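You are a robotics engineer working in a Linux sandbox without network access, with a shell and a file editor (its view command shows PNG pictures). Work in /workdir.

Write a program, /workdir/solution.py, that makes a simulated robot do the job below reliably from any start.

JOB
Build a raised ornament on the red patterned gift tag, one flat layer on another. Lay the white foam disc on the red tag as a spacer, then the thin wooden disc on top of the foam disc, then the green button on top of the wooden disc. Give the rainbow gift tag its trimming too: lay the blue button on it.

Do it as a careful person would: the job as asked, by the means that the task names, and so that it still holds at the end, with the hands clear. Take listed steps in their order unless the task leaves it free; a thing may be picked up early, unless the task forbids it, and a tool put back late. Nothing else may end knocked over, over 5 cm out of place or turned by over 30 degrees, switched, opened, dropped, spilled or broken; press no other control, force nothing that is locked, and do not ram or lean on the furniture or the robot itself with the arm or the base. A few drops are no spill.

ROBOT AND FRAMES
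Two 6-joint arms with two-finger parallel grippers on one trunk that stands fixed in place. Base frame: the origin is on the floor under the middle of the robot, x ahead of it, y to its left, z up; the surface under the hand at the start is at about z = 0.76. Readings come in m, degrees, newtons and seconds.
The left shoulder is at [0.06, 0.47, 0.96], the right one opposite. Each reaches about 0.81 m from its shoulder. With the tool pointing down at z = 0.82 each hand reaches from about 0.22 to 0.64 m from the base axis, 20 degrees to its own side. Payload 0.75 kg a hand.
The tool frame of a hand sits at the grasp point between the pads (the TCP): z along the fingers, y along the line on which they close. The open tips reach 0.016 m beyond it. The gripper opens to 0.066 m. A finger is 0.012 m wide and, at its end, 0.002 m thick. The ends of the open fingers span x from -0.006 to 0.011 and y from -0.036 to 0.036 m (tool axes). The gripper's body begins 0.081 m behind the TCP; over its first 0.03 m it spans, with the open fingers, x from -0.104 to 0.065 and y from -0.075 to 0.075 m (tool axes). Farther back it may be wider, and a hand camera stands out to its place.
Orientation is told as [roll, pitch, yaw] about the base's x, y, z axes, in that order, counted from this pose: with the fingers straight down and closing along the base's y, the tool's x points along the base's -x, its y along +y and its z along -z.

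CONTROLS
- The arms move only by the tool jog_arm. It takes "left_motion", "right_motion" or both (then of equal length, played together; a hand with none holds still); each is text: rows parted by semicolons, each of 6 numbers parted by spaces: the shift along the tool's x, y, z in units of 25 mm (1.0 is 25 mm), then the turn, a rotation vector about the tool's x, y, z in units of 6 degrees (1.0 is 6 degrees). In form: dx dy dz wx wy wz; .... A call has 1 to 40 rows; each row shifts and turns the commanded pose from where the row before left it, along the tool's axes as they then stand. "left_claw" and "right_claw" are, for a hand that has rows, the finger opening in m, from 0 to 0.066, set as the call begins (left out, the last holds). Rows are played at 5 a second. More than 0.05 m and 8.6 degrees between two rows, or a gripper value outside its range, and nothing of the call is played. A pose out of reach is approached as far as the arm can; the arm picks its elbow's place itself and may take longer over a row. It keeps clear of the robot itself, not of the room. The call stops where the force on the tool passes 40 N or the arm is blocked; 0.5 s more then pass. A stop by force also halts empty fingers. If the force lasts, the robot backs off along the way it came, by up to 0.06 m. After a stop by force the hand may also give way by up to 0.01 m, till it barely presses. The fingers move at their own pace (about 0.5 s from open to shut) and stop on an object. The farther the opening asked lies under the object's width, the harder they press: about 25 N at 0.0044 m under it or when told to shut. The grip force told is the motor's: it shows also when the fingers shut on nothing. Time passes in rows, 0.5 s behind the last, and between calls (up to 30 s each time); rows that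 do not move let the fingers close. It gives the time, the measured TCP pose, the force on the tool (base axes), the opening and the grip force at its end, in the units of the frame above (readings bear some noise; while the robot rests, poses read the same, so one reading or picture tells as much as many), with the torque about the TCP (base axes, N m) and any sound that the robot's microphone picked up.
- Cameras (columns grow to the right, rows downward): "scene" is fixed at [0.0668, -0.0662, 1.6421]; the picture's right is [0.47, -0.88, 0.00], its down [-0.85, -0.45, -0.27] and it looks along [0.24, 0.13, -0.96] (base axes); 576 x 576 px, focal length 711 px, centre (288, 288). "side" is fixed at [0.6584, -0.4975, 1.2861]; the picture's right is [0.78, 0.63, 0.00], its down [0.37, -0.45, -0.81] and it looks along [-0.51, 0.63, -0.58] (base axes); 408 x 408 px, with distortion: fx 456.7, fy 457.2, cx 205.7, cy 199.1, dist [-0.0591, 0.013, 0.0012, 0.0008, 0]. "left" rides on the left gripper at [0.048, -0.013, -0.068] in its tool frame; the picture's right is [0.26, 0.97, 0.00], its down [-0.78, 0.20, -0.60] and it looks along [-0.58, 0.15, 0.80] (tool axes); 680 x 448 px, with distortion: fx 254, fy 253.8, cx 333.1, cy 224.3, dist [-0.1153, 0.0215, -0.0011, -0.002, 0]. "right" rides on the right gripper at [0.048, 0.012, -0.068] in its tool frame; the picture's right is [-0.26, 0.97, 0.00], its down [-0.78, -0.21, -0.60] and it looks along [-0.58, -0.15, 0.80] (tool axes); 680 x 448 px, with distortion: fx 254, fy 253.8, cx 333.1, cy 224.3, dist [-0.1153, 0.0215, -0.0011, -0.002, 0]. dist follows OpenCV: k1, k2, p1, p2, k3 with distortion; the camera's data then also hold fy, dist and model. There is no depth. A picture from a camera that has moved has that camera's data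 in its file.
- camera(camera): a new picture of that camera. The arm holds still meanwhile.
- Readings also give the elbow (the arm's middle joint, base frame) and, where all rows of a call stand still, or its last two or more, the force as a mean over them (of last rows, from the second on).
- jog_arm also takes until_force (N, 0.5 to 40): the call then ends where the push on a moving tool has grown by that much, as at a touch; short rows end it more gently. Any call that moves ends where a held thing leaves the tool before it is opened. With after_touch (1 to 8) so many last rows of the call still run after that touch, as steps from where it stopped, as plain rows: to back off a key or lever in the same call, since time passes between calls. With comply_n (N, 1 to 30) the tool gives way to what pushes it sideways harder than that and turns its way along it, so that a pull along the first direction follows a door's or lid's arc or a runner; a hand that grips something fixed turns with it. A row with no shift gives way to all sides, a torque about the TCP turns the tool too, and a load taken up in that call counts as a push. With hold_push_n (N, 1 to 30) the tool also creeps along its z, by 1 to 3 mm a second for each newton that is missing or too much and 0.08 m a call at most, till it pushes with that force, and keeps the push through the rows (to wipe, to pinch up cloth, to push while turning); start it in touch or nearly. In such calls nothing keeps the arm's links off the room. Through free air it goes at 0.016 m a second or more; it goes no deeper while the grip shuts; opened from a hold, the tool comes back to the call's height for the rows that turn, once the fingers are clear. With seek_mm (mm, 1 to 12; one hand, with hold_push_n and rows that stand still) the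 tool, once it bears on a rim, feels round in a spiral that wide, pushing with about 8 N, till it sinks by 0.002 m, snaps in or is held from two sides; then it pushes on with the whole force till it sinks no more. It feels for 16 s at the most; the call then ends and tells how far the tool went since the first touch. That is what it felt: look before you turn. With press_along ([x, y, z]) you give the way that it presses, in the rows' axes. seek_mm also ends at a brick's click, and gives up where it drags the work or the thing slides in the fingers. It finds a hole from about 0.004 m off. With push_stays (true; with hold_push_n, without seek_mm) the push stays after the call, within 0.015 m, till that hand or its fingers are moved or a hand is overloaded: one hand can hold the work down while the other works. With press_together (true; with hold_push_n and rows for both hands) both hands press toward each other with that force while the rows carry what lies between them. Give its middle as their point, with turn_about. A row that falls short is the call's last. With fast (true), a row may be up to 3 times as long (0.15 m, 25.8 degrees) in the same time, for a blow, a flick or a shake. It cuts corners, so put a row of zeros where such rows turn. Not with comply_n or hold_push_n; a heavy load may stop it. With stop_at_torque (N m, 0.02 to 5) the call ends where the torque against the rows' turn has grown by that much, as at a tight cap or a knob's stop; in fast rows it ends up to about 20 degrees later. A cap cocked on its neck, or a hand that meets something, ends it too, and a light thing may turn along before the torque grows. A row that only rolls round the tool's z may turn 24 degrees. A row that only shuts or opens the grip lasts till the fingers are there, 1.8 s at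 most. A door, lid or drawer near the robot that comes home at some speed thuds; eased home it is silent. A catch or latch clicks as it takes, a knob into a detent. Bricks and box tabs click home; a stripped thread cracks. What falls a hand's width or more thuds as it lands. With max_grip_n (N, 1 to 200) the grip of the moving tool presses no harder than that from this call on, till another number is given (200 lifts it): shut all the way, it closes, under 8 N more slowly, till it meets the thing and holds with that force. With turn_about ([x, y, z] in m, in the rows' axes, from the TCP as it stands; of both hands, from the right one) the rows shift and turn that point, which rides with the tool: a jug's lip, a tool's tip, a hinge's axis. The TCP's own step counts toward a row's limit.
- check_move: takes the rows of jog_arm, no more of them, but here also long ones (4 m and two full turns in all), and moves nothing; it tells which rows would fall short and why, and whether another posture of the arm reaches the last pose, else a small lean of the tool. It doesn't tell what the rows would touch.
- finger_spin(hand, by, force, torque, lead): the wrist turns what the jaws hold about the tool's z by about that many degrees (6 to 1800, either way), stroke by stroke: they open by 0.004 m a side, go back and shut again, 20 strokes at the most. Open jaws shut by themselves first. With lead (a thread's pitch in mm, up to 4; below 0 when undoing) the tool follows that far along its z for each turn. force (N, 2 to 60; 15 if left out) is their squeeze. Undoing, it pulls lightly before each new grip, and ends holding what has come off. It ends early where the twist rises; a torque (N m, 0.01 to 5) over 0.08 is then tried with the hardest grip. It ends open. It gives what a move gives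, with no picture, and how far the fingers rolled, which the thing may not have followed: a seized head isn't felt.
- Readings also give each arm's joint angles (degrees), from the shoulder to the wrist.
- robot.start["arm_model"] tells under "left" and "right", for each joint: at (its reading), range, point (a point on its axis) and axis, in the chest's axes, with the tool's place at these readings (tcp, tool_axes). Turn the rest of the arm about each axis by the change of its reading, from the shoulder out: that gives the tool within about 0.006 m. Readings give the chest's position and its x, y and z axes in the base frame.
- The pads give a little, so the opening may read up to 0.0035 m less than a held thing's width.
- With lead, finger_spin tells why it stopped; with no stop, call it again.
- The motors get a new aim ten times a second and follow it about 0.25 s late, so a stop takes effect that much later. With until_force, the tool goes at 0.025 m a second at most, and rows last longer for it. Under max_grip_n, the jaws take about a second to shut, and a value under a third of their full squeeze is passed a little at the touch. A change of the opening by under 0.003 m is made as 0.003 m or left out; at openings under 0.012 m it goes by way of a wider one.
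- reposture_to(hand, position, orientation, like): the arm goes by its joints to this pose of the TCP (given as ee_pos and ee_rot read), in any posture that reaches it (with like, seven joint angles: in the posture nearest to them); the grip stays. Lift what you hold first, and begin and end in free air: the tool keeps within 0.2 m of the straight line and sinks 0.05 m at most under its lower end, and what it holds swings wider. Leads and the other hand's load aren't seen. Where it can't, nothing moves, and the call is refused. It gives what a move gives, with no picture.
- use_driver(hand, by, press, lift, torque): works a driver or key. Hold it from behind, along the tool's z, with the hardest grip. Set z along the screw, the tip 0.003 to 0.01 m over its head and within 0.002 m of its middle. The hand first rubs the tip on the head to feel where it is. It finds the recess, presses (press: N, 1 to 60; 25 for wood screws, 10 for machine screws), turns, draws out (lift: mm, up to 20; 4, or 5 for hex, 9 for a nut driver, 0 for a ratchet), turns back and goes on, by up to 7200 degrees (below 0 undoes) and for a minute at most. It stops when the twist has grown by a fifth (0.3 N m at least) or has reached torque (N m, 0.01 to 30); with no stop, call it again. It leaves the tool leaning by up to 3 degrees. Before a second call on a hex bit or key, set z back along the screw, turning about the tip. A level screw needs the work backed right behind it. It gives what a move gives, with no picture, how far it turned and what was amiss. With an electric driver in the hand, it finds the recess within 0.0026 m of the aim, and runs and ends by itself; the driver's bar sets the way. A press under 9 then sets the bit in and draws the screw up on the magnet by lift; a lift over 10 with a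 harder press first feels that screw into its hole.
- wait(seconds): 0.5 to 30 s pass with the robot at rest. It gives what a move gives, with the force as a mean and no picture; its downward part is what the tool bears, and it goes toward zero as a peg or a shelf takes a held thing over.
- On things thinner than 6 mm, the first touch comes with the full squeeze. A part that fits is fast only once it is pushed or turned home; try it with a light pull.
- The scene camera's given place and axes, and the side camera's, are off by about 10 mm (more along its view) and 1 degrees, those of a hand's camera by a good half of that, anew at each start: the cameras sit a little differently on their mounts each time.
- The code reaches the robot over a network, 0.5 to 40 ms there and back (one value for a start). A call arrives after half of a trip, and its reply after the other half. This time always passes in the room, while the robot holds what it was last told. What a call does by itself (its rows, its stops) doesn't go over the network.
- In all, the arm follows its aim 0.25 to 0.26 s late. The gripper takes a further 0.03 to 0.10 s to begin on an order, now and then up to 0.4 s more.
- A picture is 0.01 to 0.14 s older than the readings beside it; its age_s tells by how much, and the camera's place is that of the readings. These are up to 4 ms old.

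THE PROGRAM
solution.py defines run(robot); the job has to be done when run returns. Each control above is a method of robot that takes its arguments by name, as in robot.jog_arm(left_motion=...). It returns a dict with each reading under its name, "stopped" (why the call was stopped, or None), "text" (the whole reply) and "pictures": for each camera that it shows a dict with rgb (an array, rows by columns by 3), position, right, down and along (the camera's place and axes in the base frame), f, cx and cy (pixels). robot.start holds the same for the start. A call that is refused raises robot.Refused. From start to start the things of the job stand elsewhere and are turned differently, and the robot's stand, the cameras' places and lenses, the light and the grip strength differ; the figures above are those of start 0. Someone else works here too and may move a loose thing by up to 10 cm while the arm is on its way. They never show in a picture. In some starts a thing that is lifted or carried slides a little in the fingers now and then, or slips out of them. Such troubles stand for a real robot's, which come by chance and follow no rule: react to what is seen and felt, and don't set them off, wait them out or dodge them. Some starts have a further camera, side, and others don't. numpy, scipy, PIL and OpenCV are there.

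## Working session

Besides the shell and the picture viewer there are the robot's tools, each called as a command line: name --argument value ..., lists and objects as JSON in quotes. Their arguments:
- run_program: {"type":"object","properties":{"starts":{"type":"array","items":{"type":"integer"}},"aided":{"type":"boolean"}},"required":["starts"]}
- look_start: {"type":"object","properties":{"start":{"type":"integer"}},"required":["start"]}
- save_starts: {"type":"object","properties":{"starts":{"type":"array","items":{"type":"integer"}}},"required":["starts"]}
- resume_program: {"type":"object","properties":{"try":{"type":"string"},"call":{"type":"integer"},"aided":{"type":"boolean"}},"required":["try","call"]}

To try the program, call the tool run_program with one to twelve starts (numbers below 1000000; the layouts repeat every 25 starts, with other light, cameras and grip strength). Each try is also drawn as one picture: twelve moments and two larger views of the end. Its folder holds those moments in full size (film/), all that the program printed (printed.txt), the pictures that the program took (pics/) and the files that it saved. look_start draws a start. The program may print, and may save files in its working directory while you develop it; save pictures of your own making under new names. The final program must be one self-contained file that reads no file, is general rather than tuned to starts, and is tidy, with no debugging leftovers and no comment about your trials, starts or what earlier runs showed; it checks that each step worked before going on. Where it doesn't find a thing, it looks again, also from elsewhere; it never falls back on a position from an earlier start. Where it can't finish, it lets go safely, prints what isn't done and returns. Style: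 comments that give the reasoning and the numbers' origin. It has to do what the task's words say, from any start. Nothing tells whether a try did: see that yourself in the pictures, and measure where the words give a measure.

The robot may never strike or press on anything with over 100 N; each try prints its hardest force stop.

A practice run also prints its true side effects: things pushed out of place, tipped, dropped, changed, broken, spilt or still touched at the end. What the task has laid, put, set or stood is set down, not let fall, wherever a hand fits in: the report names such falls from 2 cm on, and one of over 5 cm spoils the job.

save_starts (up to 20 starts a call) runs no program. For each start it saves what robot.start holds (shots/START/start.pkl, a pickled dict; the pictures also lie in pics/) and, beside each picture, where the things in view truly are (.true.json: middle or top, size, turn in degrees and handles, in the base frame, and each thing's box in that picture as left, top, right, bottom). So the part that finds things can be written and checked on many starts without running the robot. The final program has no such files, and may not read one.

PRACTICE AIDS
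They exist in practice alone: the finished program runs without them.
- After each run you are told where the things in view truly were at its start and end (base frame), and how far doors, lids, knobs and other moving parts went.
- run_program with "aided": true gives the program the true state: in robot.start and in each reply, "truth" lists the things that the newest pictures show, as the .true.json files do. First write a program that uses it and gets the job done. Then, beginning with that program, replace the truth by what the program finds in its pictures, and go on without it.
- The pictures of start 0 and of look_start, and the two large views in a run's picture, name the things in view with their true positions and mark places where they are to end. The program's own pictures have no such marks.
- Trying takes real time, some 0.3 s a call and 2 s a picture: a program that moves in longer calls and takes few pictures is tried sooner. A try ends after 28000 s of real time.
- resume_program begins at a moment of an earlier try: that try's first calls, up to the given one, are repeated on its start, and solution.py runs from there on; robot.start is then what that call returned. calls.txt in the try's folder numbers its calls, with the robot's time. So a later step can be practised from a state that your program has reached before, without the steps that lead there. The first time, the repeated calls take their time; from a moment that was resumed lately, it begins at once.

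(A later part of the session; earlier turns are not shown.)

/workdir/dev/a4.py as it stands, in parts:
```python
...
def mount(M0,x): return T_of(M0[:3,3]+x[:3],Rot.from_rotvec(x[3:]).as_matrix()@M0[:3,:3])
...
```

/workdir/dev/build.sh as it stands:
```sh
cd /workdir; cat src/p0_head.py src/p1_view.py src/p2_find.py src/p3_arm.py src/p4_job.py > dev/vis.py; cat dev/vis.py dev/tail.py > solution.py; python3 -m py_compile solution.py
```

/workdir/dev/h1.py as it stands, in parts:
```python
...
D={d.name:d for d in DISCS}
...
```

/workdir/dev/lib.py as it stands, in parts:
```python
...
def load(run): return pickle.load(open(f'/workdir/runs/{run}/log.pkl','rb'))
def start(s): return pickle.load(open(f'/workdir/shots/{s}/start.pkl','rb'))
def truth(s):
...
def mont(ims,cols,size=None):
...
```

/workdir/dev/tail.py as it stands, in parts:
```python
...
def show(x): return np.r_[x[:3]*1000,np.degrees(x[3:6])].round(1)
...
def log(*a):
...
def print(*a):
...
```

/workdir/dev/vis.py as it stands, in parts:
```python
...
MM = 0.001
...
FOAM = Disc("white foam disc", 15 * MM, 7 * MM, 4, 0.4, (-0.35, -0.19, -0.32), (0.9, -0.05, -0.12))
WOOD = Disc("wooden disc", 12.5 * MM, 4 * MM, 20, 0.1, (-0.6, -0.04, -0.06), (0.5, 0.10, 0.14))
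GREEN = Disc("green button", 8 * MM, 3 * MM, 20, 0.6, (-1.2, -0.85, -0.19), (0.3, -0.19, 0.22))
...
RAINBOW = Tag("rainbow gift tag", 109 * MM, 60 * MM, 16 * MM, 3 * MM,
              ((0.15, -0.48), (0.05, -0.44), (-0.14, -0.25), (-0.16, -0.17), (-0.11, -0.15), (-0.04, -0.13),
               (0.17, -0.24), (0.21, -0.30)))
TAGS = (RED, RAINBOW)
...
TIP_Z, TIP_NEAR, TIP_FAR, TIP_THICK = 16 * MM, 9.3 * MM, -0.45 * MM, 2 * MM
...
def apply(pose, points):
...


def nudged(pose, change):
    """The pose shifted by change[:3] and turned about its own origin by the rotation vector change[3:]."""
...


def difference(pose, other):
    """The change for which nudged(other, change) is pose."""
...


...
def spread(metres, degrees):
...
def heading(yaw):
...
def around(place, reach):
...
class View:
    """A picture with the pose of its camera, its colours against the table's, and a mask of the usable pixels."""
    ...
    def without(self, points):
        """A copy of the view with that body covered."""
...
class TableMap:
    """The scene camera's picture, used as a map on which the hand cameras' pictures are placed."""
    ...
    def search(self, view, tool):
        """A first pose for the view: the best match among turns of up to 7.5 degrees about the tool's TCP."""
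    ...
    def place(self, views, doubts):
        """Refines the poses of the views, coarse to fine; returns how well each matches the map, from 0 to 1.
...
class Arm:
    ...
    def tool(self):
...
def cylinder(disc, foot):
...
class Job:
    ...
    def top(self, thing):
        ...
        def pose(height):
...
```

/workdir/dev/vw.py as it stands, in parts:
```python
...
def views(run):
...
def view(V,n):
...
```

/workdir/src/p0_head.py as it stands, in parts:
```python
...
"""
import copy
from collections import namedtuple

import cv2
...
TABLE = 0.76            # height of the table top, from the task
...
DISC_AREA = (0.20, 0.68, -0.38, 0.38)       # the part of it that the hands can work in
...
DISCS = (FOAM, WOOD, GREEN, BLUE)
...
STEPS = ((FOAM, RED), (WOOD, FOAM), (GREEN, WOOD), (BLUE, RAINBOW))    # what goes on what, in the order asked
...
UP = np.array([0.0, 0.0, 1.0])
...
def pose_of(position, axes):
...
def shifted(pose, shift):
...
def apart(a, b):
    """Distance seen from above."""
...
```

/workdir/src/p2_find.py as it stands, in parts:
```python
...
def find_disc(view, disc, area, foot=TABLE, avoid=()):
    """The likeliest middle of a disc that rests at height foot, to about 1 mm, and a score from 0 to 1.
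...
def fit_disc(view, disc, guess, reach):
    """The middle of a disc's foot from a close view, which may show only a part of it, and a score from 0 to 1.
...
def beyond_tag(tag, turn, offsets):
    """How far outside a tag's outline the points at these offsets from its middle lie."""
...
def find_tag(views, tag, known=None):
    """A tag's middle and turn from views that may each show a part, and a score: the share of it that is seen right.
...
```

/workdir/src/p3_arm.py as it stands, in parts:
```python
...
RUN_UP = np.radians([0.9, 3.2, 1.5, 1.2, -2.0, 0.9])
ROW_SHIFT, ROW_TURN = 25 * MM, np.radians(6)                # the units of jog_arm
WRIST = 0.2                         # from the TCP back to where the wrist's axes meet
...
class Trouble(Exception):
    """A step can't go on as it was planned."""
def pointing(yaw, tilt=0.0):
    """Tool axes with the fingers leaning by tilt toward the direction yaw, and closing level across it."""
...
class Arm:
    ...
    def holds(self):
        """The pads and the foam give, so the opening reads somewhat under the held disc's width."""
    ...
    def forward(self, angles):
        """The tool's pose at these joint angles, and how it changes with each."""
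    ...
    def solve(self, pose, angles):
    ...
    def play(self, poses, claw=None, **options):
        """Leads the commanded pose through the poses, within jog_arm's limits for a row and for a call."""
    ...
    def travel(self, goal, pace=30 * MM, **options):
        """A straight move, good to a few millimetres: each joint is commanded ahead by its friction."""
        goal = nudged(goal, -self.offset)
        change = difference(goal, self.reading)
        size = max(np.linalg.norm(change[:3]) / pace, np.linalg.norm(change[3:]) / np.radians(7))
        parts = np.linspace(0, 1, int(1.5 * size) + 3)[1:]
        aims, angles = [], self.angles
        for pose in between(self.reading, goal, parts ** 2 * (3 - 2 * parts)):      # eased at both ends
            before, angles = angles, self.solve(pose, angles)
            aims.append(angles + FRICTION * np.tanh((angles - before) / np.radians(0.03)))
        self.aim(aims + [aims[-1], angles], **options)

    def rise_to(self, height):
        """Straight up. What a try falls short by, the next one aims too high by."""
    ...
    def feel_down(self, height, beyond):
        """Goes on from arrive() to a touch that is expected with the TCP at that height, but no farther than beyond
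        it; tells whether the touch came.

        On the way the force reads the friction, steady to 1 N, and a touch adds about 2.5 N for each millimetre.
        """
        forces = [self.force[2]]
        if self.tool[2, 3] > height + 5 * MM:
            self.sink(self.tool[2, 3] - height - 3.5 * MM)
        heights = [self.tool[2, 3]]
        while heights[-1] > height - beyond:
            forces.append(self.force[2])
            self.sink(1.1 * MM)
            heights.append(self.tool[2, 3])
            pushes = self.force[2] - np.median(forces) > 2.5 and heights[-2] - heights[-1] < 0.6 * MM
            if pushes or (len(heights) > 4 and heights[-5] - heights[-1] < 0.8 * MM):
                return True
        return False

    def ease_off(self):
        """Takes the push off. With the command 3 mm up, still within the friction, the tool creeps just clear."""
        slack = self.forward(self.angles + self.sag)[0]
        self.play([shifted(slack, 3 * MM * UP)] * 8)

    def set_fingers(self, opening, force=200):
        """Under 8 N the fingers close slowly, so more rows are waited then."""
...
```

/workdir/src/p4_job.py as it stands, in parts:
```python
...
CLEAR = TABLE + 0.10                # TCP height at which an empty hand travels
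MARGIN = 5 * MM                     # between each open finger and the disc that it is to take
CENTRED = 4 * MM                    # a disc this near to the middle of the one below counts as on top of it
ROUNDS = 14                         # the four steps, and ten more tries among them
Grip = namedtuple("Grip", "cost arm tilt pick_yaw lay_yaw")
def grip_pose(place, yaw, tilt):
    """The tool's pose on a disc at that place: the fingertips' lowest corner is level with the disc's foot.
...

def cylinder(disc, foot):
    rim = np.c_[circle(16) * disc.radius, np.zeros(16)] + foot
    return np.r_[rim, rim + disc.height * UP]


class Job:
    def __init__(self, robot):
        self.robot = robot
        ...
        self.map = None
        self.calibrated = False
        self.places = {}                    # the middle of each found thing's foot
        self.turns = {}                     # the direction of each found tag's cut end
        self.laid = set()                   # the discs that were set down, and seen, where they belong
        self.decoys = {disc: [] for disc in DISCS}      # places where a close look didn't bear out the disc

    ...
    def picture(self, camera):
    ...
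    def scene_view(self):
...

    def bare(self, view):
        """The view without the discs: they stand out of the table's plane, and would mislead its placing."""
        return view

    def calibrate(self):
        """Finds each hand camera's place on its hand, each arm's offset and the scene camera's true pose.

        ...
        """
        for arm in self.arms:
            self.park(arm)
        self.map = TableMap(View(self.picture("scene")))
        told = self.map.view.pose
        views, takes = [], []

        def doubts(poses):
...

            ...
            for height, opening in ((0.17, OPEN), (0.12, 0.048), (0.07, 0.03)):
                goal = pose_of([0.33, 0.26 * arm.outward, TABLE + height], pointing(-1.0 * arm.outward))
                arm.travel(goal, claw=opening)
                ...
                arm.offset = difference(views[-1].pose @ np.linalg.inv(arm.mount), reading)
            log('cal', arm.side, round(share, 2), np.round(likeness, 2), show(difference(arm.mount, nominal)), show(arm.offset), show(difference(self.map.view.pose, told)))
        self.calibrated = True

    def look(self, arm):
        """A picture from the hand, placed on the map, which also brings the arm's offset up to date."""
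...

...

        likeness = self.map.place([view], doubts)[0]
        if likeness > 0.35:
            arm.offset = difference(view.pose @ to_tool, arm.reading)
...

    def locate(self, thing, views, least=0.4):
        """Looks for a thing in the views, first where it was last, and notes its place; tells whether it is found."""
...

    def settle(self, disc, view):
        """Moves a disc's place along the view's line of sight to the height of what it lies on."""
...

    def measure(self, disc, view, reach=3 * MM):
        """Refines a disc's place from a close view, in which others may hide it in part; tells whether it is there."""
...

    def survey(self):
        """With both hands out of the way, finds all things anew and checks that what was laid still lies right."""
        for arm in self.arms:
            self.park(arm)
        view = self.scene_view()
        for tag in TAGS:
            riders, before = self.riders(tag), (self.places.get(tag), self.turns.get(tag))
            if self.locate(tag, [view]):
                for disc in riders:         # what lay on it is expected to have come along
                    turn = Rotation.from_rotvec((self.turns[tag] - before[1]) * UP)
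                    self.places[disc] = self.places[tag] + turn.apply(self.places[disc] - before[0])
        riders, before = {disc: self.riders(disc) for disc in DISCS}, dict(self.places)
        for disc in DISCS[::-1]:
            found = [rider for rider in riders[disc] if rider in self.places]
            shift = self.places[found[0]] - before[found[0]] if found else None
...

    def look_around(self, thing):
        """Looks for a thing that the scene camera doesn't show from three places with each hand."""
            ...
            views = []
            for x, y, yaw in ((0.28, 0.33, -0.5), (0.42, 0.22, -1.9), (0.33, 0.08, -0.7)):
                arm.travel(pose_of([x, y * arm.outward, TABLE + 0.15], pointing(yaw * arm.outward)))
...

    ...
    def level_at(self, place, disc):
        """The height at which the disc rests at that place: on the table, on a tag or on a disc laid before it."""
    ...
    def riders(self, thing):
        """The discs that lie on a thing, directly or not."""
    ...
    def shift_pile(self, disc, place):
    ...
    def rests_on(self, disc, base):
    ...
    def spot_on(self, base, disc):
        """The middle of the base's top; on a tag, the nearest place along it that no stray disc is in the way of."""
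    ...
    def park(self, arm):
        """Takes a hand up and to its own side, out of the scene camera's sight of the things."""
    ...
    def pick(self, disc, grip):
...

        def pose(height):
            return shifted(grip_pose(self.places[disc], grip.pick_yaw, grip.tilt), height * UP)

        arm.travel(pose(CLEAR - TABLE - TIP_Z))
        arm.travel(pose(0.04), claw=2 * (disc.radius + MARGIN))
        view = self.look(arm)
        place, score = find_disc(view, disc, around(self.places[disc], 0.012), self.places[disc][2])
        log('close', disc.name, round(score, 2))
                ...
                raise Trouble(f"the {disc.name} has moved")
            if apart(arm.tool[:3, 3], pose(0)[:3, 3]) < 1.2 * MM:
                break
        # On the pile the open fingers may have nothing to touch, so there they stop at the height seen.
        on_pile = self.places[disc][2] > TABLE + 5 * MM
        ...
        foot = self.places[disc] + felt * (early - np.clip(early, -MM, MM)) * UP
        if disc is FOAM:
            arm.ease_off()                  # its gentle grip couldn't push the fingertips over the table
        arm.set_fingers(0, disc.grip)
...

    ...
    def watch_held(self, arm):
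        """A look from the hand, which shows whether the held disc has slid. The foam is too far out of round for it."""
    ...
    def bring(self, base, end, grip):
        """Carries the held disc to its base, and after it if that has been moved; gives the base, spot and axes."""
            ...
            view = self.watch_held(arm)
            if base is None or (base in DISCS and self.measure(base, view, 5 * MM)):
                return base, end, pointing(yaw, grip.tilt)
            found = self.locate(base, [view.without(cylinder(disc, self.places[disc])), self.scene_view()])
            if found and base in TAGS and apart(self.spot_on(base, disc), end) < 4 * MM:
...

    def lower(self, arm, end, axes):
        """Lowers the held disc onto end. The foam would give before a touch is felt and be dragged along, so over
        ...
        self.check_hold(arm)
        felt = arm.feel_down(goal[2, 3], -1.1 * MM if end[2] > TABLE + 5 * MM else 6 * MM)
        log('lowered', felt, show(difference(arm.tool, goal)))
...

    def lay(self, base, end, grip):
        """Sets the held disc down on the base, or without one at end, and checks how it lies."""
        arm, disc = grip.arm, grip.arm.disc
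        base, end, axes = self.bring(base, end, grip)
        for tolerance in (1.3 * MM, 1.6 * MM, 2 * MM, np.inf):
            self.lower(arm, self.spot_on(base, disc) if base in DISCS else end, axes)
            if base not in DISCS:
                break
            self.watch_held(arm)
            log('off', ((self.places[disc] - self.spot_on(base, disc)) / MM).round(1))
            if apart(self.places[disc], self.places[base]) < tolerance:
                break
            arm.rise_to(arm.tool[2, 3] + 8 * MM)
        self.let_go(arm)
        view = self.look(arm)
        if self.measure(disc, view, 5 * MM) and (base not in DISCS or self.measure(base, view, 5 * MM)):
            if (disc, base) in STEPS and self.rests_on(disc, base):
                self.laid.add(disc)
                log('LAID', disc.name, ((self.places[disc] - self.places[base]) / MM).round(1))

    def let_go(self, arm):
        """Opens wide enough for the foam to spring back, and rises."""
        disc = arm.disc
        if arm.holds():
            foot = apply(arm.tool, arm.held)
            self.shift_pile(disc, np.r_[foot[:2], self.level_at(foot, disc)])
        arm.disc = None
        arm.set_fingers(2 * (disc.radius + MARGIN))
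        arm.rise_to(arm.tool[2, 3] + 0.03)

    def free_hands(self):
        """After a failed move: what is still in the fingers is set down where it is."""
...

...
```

```bash
cd /workdir; cat > dev/h5.py <<'E'
import sys;sys.path.insert(0,'dev')
from h1 import *
ims=[]
for run in sorted(lib.glob.glob('runs/'+sys.argv[1]+'_*')):
    run=run[5:];V=views(run);L=lib.load(run)['looks']
    done=set()
    for l in L:
        P={D[k]:v for k,v in l['places'].items() if k in D}
        if l['mapn'] in done or WOOD not in P or FOAM not in P or P[WOOD][2]<0.766 or l['disc']: continue
        done.add(l['mapn']);v=view(V,l['mapn']);out=[]
        ims.append(cv2.resize(top(v,P[FOAM],0.7674,0.025,0.00025),(200,200)))
        for d in (GREEN,WOOD,FOAM):
            if d is GREEN and P[d][2]<0.766: continue
            p,s=fit_disc(v,d,P[d],4*MM);out.append('%s %s %.2f'%(d.name[:5],((p-P[d])/MM)[:2],s))
            v=v.without(cylinder(d,p))
        print(run,l['mapn'],*out)
cv2.imwrite('pics/m.png',lib.mont(ims,6))
E
python3 dev/h5.py 012
```

```text
012_start0 15 woode [-4. -4.] 0.00 white [ 1.2 -2.3] 0.91
012_start0 21 woode [-0.7  0.5] 0.66 white [ 0.  -0.5] 0.89
012_start0 29 green [0.  0.5] 0.82 woode [-1.2  0.5] 0.66 white [-0.2 -0.5] 0.90
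012_start1 14 woode [3.7 0. ] 0.00 white [ 1.  -0.8] 0.83
012_start1 20 woode [0. 1.] 0.58 white [ 0.2 -0.5] 0.81
012_start1 26 green [-0.2  0.3] 0.78 woode [ 0.  -0.5] 0.59 white [ 0.  -1.5] 0.16
012_start14 14 woode [-4. -4.] 0.00 white [2.2 2.5] 0.88
012_start14 20 woode [ 0.7 -0.3] 0.67 white [1. 1.] 0.88
012_start14 28 green [0.2 0.3] 0.82 woode [1.7 0. ] 0.64 white [1.2 1. ] 0.88
012_start2 14 woode [3.7 2.5] 0.01 white [ 0.5 -1.8] 0.82
012_start2 20 woode [ 0.7 -1. ] 0.58 white [ 0.7 -1.8] 0.82
012_start2 26 green [ 0.5 -0.3] 0.73 woode [ 1.  -0.8] 0.58 white [ 1. -1.] 0.17
012_start20 17 woode [-4. -4.] 0.00 white [ 2.  -2.5] 0.78
012_start20 24 woode [0.  0.5] 0.64 white [ 0.5 -0.8] 0.73
012_start20 30 woode [-1.7 -0.8] 0.56 white [0.2 1. ] 0.79
012_start20 36 green [-0.2 -0.3] 0.58 woode [-1.5  0.5] 0.53 white [0.  0.8] 0.79
012_start22 14 woode [-4. -4.] 0.00 white [ 3.5 -1.8] 0.83
012_start22 20 woode [ 1.2 -0.3] 0.65 white [ 1.7 -1.5] 0.84
012_start22 27 woode [ 0.7 -1.3] 0.61 white [0.2 1. ] 0.83
012_start22 33 green [0.2 0.3] 0.76 woode [ 1.2 -0.5] 0.59 white [0.2 1. ] 0.83
012_start5 14 woode [-3.5  0. ] 0.00 white [2.7 2. ] 0.83
012_start5 21 woode [ 0.5 -0.5] 0.62 white [1.  1.3] 0.83
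012_start7 14 woode [-4. -4.] 0.00 white [1.5 1.5] 0.83
012_start7 21 woode [-1.  -1.5] 0.61 white [0.  0.8] 0.82
012_start7 27 green [-0.2  0. ] 0.76 woode [-1.2  0.8] 0.60 white [-0.5  0.5] 0.81
```

View /workdir/pics/m.png

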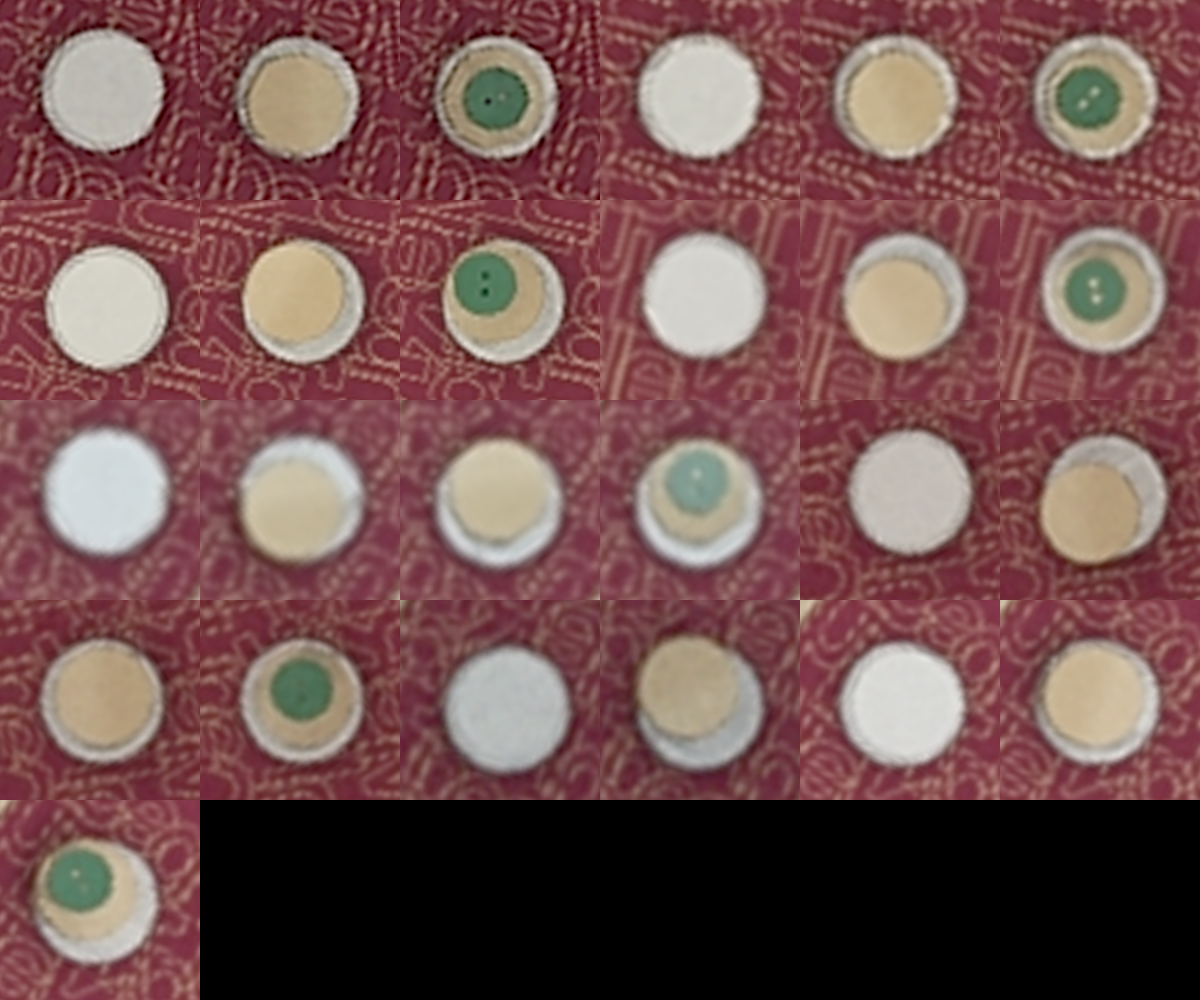

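```bash
cd /workdir; sed -i 's/^            v=v.without(cylinder(d,p))//; s/fit_disc(v,d,P\[d\],4\*MM)/fit_disc(v,d,P[d],10*MM)/' dev/h5.py; python3 dev/h5.py 012 | awk '{print $1,$NF,$0}' | grep -v 'woode [^w]*0.0[0-9] ' | cut -d' ' -f3- ; cat > dev/h6.py <<'E'
import sys;sys.path.insert(0,'dev')
from h1 import *
N={FOAM:"spare dauber foam",WOOD:"wooden disc",GREEN:"green button"}
out={FOAM:[],WOOD:[]}
for s in range(40):
    st=lib.start(s);T=lib.truth(s);v=View(st['pictures']['scene'])
    for b,d in((FOAM,WOOD),(WOOD,GREEN)):
        p,sc=find_disc(v,d,around(T[N[d]]['centre'],0.03))
        if p is not None: out[b].append(fit_disc(v,b,p,10*MM)[1])
for k,x in out.items(): print(k.name,np.sort(x)[::-1][:8].round(2).tolist())
E
python3 dev/h6.py
cat > dev/h7.py <<'E'
import sys;sys.path.insert(0,'dev')
from h1 import *
import re
TG={t.name:t for t in TAGS}
class M2(TableMap):
    def ground(s,camera,step):
        pts=TableMap.ground(s,camera,step)
        if s.tag is not None:
            pts[...,2]+=RAINBOW.height*np.clip(0.5-beyond_tag(RAINBOW,s.tag[1],pts[...,:2]-s.tag[0][:2])/step*0.5+1*MM/step,0,1)
        return pts
res={}
for run in sorted(lib.glob.glob('runs/012_*')):
    run=run[5:];V=views(run);L=lib.load(run)['looks']
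    touches={}
    for t in open(f'runs/{run}/log.txt'):
        m=re.search(r' p(\d+) TOUCH (\w+) (\[\[.*\]\]) (\[.*\]) (.*)',t)
        if m: touches[int(m[1])]=(np.array(eval(m[3])),np.array(eval(m[4])))
    line={}
    for i,l in enumerate(L):
        if l['n'] not in touches or touches[l['n']][1][2]>0.764: continue
        for var in('none','mask','mask+tag'):
            zs=[]
            for ll in (L[i-1],l):
                v=view(V,ll['n']);mv=view(V,ll['mapn']);tool=nudged(ll['reading'],ll['before']);v.pose=tool@ll['mount']
                if var!='none':
                    for k,p in ll['places'].items():
                        if k in D:
                            d=D[k];big=d._replace(radius=d.radius+2*MM)
                            v=v.without(cylinder(big,p));mv=mv.without(cylinder(d,p))
                m=M2(mv);m.tag=(ll['places'][RAINBOW.name],ll['turns'][RAINBOW.name]) if var=='mask+tag' else None
                sc=mv.pose;to=np.linalg.inv(ll['mount'])
                lk=m.place([v],lambda P:np.r_[difference(P[0]@to,tool)/spread(3*MM,1),difference(P[1],sc)/spread(1e-3*MM,1e-4)])[0]
                off=difference(v.pose@to,ll['reading']);T=nudged(touches[l['n']][0],off)
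                zs.append((apply(T,[TIP_NEAR,0,TIP_Z])[2]-touches[l['n']][1][2])/MM)
            line.setdefault(var,[]).append(zs)
    print(run.ljust(12),*[f'{k} {np.array(z)[:,1]}' for k,z in line.items()])
    for k,z in line.items(): z=np.array(z);res.setdefault(k,[]).extend(z-np.median(z,0))
for k,z in res.items(): print(k,np.std(z,0).round(2).tolist())
E
python3 dev/h7.py
```

```text
012_start0 21 woode [-0.7  0.5] 0.66 white [-0.5 -0.5] 0.71
012_start0 29 green [0.  0.5] 0.82 woode [-1.2  0.3] 0.62 white [-1.  -0.8] 0.77
012_start1 20 woode [0. 1.] 0.58 white [-1.2 -0.5] 0.54
012_start1 26 green [-0.2  0.3] 0.78 woode [ 0.  -0.5] 0.56 white [-1.  -0.5] 0.60
012_start14 20 woode [ 0.7 -0.3] 0.67 white [0.7 0.3] 0.73
012_start14 28 green [0.2 0.3] 0.82 woode [1.2 0.5] 0.68 white [ 0.5 -0.3] 0.69
012_start2 20 woode [ 1.  -1.3] 0.58 white [ 0.7 -0.5] 0.62
012_start2 26 green [ 0.5 -0.3] 0.73 woode [ 0.5 -1.3] 0.56 white [ 1.  -2.5] 0.71
012_start20 24 woode [0.  0.5] 0.64 white [ 0.  -0.5] 0.55
012_start20 30 woode [-1.7 -0.8] 0.56 white [-0.5  0.5] 0.55
012_start20 36 green [-0.2 -0.3] 0.58 woode [-0.2  1. ] 0.52 white [-0.5  0.5] 0.55
012_start22 20 woode [ 1.2 -0.3] 0.66 white [ 1.  -0.3] 0.60
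012_start22 27 woode [ 0.7 -1.3] 0.61 white [0.5 0.5] 0.69
012_start22 33 green [0.2 0.3] 0.76 woode [ 0. -1.] 0.57 white [0.5 0.3] 0.73
012_start5 21 woode [ 0.2 -0.5] 0.62 white [0.7 1.5] 0.58
012_start7 21 woode [-1.  -1.5] 0.61 white [-0.2  0.3] 0.62
012_start7 27 green [-0.2  0. ] 0.76 woode [-0.5  0.3] 0.65 white [-0.7  0. ] 0.66
white foam disc [0.07, 0.05, 0.05, 0.05, 0.05, 0.05, 0.05, 0.05]
wooden disc [0.46, 0.43, 0.42, 0.39, 0.38, 0.38, 0.38, 0.37]
012_start0   none [0.4 0.2 0.5 0.1] mask [0.6 0.3 0.4 0.1] mask+tag [0.6 0.3 0.4 0.1]
012_start1   none [1.  1.3 1.3 1.4] mask [1.  1.3 1.4 1.5] mask+tag [1.  1.3 1.4 1.5]
012_start14  none [0.4 0.3 0.1 0.2] mask [0.2 0.3 0.2 0.1] mask+tag [0.1 0.3 0.2 0.1]
012_start2   none [0.8 1.4 1.6 1.1] mask [0.9 1.5 1.7 1.1] mask+tag [0.9 1.5 1.7 1.1]
012_start20  none [0.3 0.3 0.7 0.6 0.2] mask [0.3 0.3 0.6 0.7 0.3] mask+tag [0.3 0.3 0.6 0.7 1.5]
012_start22  none [0.4 0.5 0.3 0.3] mask [0.5 0.5 0.3 0.2] mask+tag [0.5 0.5 0.3 0.2]
012_start5   none [1.2 2.2] mask [1.2 2.3] mask+tag [1.2 2.5]
012_start7   none [-1.2  0.7  0.5] mask [-1.1  0.7  0.5] mask+tag [0.3 1.  0.5]
none [0.32, 0.37]
mask [0.32, 0.37]
mask+tag [0.27, 0.31]
```

```bash
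cd /workdir; python3 - <<'E'
s=open('dev/h7.py').read()
s=s.replace("('none','mask','mask+tag')","('none','masktag')").replace("if var!='none':","""if var=='masktag':
                    c,t=ll['places'][RAINBOW.name],ll['turns'][RAINBOW.name]
                    mv=mv.without(np.array([c+a*RAINBOW.length/2*heading(t)+b*RAINBOW.width/2*heading(t+np.pi/2) for a in(-1,1) for b in(-1,1)]))
                if 0:""")
s=s.replace("zs.append(","lks.append(lk);zs.append(").replace("res={}","res={};lks=[]")+"\nprint(np.min(lks))"
open('dev/h8.py','w').write(s)
E
python3 dev/h8.py
```

```text
012_start0   none [0.4 0.2 0.5 0.1] masktag [0.5 0.2 0.5 0.1]
012_start1   none [1.  1.3 1.3 1.4] masktag [1.  1.3 1.3 1.4]
012_start14  none [0.4 0.3 0.1 0.2] masktag [0.4 0.3 0.1 0.2]
012_start2   none [0.8 1.4 1.6 1.1] masktag [0.8 1.4 1.6 1.1]
012_start20  none [0.3 0.3 0.7 0.6 0.2] masktag [0.3 0.3 0.7 0.6 1.1]
012_start22  none [0.4 0.5 0.3 0.3] masktag [0.4 0.5 0.3 0.3]
012_start5   none [1.2 2.2] masktag [1.2 2.4]
012_start7   none [-1.2  0.7  0.5] masktag [-1.1  0.9  0.5]
none [0.32, 0.37]
masktag [0.31, 0.38]
0.4979747235774994
```

```bash
cd /workdir; python3 - <<'E'
p='src/p3_arm.py'; s=open(p).read()
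s=s.replace('''ROW_SHIFT, ROW_TURN''','''CREEP = np.array([-0.8, 0, 0]) * MM                         # how far the tool creeps on after that, as it sinks
ROW_SHIFT, ROW_TURN''',1)
s=s.replace('''        goal = nudged(goal, -self.offset)
        angles = self.solve(goal, self.angles)
''','''        goal = nudged(shifted(goal, -CREEP), -self.offset)
        angles = self.solve(goal, self.angles)
''')
s=s.replace('''                return True
        return False

    def ease_off(self):
        """Takes the push off. With the command 3 mm up, still within the friction, the tool creeps just clear."""
        slack = self.forward(self.angles + self.sag)[0]
        self.play([shifted(slack, 3 * MM * UP)] * 8)
''','''                return True
        self.aim([self.angles])             # with the command left ahead of it, the tool would creep on
        return False

    def ease_off(self):
        """Takes the push off. With the command 3 mm up, still within the friction, the tool creeps just clear."""
        slack = self.forward(self.angles + self.sag)[0]
        self.play([shifted(slack, 3 * MM * UP)] * 8)
''')
open(p,'w').write(s)

p='src/p4_job.py'; s=open(p).read()
s=s.replace("CENTRED = 4 * MM  ","CENTRED = 5 * MM  ")
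a=s.index('    def bare(self'); b=s.index('    def calibrate')
s=s[:a]+s[b:]
s=s.replace('''        self.laid = set() ''','''        self.touches = []                   # by how much the table was felt higher than it was seen, at each pick
        self.laid = set() ''')
s=s.replace('''        for arm in self.arms:
            self.park(arm)
        self.map = TableMap(View(self.picture("scene")))
''','''        x, y, yaw = next(self.stations)
        for arm in self.arms:
            arm.offset = np.zeros(6)
            self.park(arm)
        self.map = TableMap(View(self.picture("scene")))
''')
s=s.replace('''pose_of([0.33, 0.26 * arm.outward, TABLE + height], pointing(-1.0 * arm.outward))''','''pose_of([x, y * arm.outward, TABLE + height], pointing(yaw * arm.outward))''')
s=s.replace('''show(difference(self.map.view.pose, told)))
''','''show(difference(self.map.view.pose, told)))
            if share < 0.6 or min(likeness) < ALIKE:
                raise Trouble(f"the {arm.side} camera's pictures don't fit the fingers or the table")
''')
s=s.replace("if likeness > 0.35:","if likeness > ALIKE:")
s=s.replace('''ROUNDS = 14 ''','''ALIKE = 0.3                         # a picture that is placed right matches the map by 0.4 to 0.8
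# Places (x, y outward, yaw) from which a hand's camera sees its fingers against the light table, and the things.
STATIONS = ((0.33, 0.26, -1.0), (0.28, 0.33, -0.5), (0.42, 0.22, -1.9), (0.33, 0.08, -0.7))
ROUNDS = 14 ''')
s=s.replace("for x, y, yaw in ((0.28, 0.33, -0.5), (0.42, 0.22, -1.9), (0.33, 0.08, -0.7)):","for x, y, yaw in STATIONS[1:]:")
s=s.replace('''        self.calibrated = False
''','''        self.stations = itertools.cycle(STATIONS)
        self.calibrated = False
''')

a=s.index('    def locate(self'); b=s.index('    def settle')
s=s[:a]+'''    def sightings(self, disc, last, views):
        """Places where a disc may be, with score and view: where it was, then under another disc, then anywhere."""
        for view in views if last is not None else ():
            yield *find_disc(view, disc, around(last, 5 * MM), last[2]), view
        for rider, base in STEPS:
            if base is disc and rider in self.places:
                above = self.places[rider]
                # Only in the pile: on the bare table, the wood round a button would pass for the wooden disc.
                if self.level_at(above, disc) > TABLE or (last is not None and apart(above, last) < disc.radius):
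                    for view in views:
                        yield *fit_disc(view, disc, np.r_[above[:2], max(above[2] - disc.height, TABLE)], 0.01), view
        finds = [(*find_disc(view, disc, DISC_AREA, avoid=self.decoys[disc]), view) for view in views]
        yield max(finds, key=lambda find: find[1])

    def locate(self, thing, views):
        """Looks for a thing in the views and notes its place; tells whether it is found."""
        last = self.places.pop(thing, None)
        if thing in TAGS:
            place, turn, score = find_tag(views, thing, None if last is None else (last, self.turns[thing]))
            log('locate', thing.name, place, np.degrees(turn), round(score, 2))
            if score > 0.3:
                self.places[thing], self.turns[thing] = place, turn
            return score > 0.3
        for place, score, view in self.sightings(thing, last, views):
            log('sight', thing.name, place, round(score, 2))
            if score > 0.4:
                stayed = last is not None and apart(place, last) < 3 * MM       # then the close look was more exact
                self.places[thing] = last if stayed else place
                self.settle(thing, view)
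                return True
        return False

'''+s[b:]

a=s.index('    def survey(self'); b=s.index('    def look_around')
s=s[:a]+'''    def survey(self):
        """With both hands out of the way, finds all things anew and checks that what was laid still lies right."""
        for arm in self.arms:
            self.park(arm)
        self.map.view = self.scene_view()
        for thing in TAGS + DISCS[::-1]:    # from the top down, as a disc is sought under the one that goes on it
            self.locate(thing, [self.map.view])
        for disc, base in STEPS:
            if disc in self.places:
                self.settle(disc, self.map.view)
            if not self.rests_on(disc, base):
                self.laid.discard(disc)

'''+s[b:]

a=s.index('        def pose(height):'); b=s.index('        arm.travel(pose(CLEAR')
s=s[:a]+'''        def pose(height):
            # An error in the map's scale puts the fingertips too far along the line of sight; earlier touches tell it.
            grasp = grip_pose(self.places[disc], grip.pick_yaw, grip.tilt)
            sight = grasp[:3, :3] @ (arm.mount[:3, 3] - [TIP_NEAR, 0, TIP_Z])
            return shifted(grasp, height * UP + sight / sight[2] * np.median(self.touches or [0]))

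'''+s[b:]
s=s.replace("if apart(arm.tool[:3, 3], pose(0)[:3, 3]) < 1.2 * MM:","if apart(arm.tool[:3, 3] + CREEP, pose(0)[:3, 3]) < 1.2 * MM:")
a=s.index('        # On the pile the open fingers'); b=s.index('        if disc is FOAM:\n')
s=s[:a]+'''        # On the pile the fingers stop halfway down the disc, or they would take the one below along.
        foot = self.places[disc]
        felt = arm.feel_down(pose(0)[2, 3], -disc.height / 2 - 0.3 * MM if on_pile(foot) else 6 * MM)
        early = arm.tool[2, 3] - pose(0)[2, 3]
        log('felt', felt, round(early / MM, 2), show(difference(arm.tool, pose(0))), 'bias', round(np.median(self.touches or [0]) / MM, 2))
        if early > disc.height + MM:
            raise Trouble(f"the fingers came down on something beside the {disc.name}")
        if felt and not on_pile(foot):
            self.touches.append(np.clip(early + np.median(self.touches or [0]), -2 * MM, 2 * MM))
            foot = foot + (early - np.clip(early, -MM, MM)) * UP        # beyond the scatter: it lies on the mat
'''+s[b:]
s=s.replace('''def cylinder(disc, foot):''','''def on_pile(foot):
    return foot[2] > TABLE + 5 * MM         # higher than on a tag or on the mat


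def cylinder(disc, foot):''')
s=s.replace("-1.1 * MM if end[2] > TABLE + 5 * MM else 6 * MM","-1.4 * MM if on_pile(end) else 6 * MM")

a=s.index('    def lay(self'); b=s.index('    def free_hands')
s=s[:a]+'''    def lay(self, base, end, grip):
        """Sets the held disc down on the base, or without one at end, and checks how it lies."""
        arm, disc = grip.arm, grip.arm.disc
        base, end, axes = self.bring(base, end, grip)
        self.lower(arm, end, axes)
        aim = end
        for tolerance in (1.3 * MM, 1.6 * MM, 2 * MM) if base in DISCS else ():
            self.watch_held(arm)
            log('off', ((self.places[disc] - end) / MM).round(1))
            if apart(self.places[disc], end) < tolerance:
                break
            aim = aim + 0.5 * np.clip(end - self.places[disc], -2 * MM, 2 * MM) * (1, 1, 0)     # half of it is chance
            arm.rise_to(arm.tool[2, 3] + 8 * MM)
            self.lower(arm, aim, axes)
        self.let_go(arm)
        view = self.look(arm)
        pile = [other for other in DISCS[::-1] if other is disc or disc in self.riders(other)]
        if all([self.measure(member, view, 5 * MM) for member in pile]) and self.rests_on(disc, dict(STEPS)[disc]):
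            self.laid.add(disc)
            log('LAID', disc.name, ((self.places[disc] - self.places[dict(STEPS)[disc]]) / MM).round(1))

    def let_go(self, arm):
        """Opens wide enough for the foam to spring back, or to clear the whole pile, and rises."""
        disc, foot = arm.disc, apply(arm.tool, arm.held)
        if arm.holds():
            self.shift_pile(disc, np.r_[foot[:2], self.level_at(foot, disc)])
        arm.disc = None
        arm.set_fingers(2 * ((FOAM if on_pile(foot) else disc).radius + MARGIN))
        arm.rise_to(arm.tool[2, 3] + 0.03)

'''+s[b:]
s=s.replace('''                    if arm.holds():
                        foot = apply(arm.tool, arm.held)
                        self.lower''','''                    if arm.holds():
                        foot = apply(arm.tool, arm.held)
                        self.lower''')
s=s.replace('''            if base is None or (base in DISCS and self.measure(base, view, 5 * MM)):
                return base, end, pointing(yaw, grip.tilt)
''','''            if base is None:
                return base, end, pointing(yaw, grip.tilt)
            if base in DISCS and self.measure(base, view, 5 * MM):
                return base, self.spot_on(base, disc), pointing(yaw, grip.tilt)
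''')
open(p,'w').write(s)
p='src/p0_head.py'; s=open(p).read()
s=s.replace("import copy\n","import copy\nimport itertools\n")
open(p,'w').write(s)
E
sh dev/build.sh; grep -n "TOUCH\|bare(" src/p4_job.py
```

```text
(no output)
```

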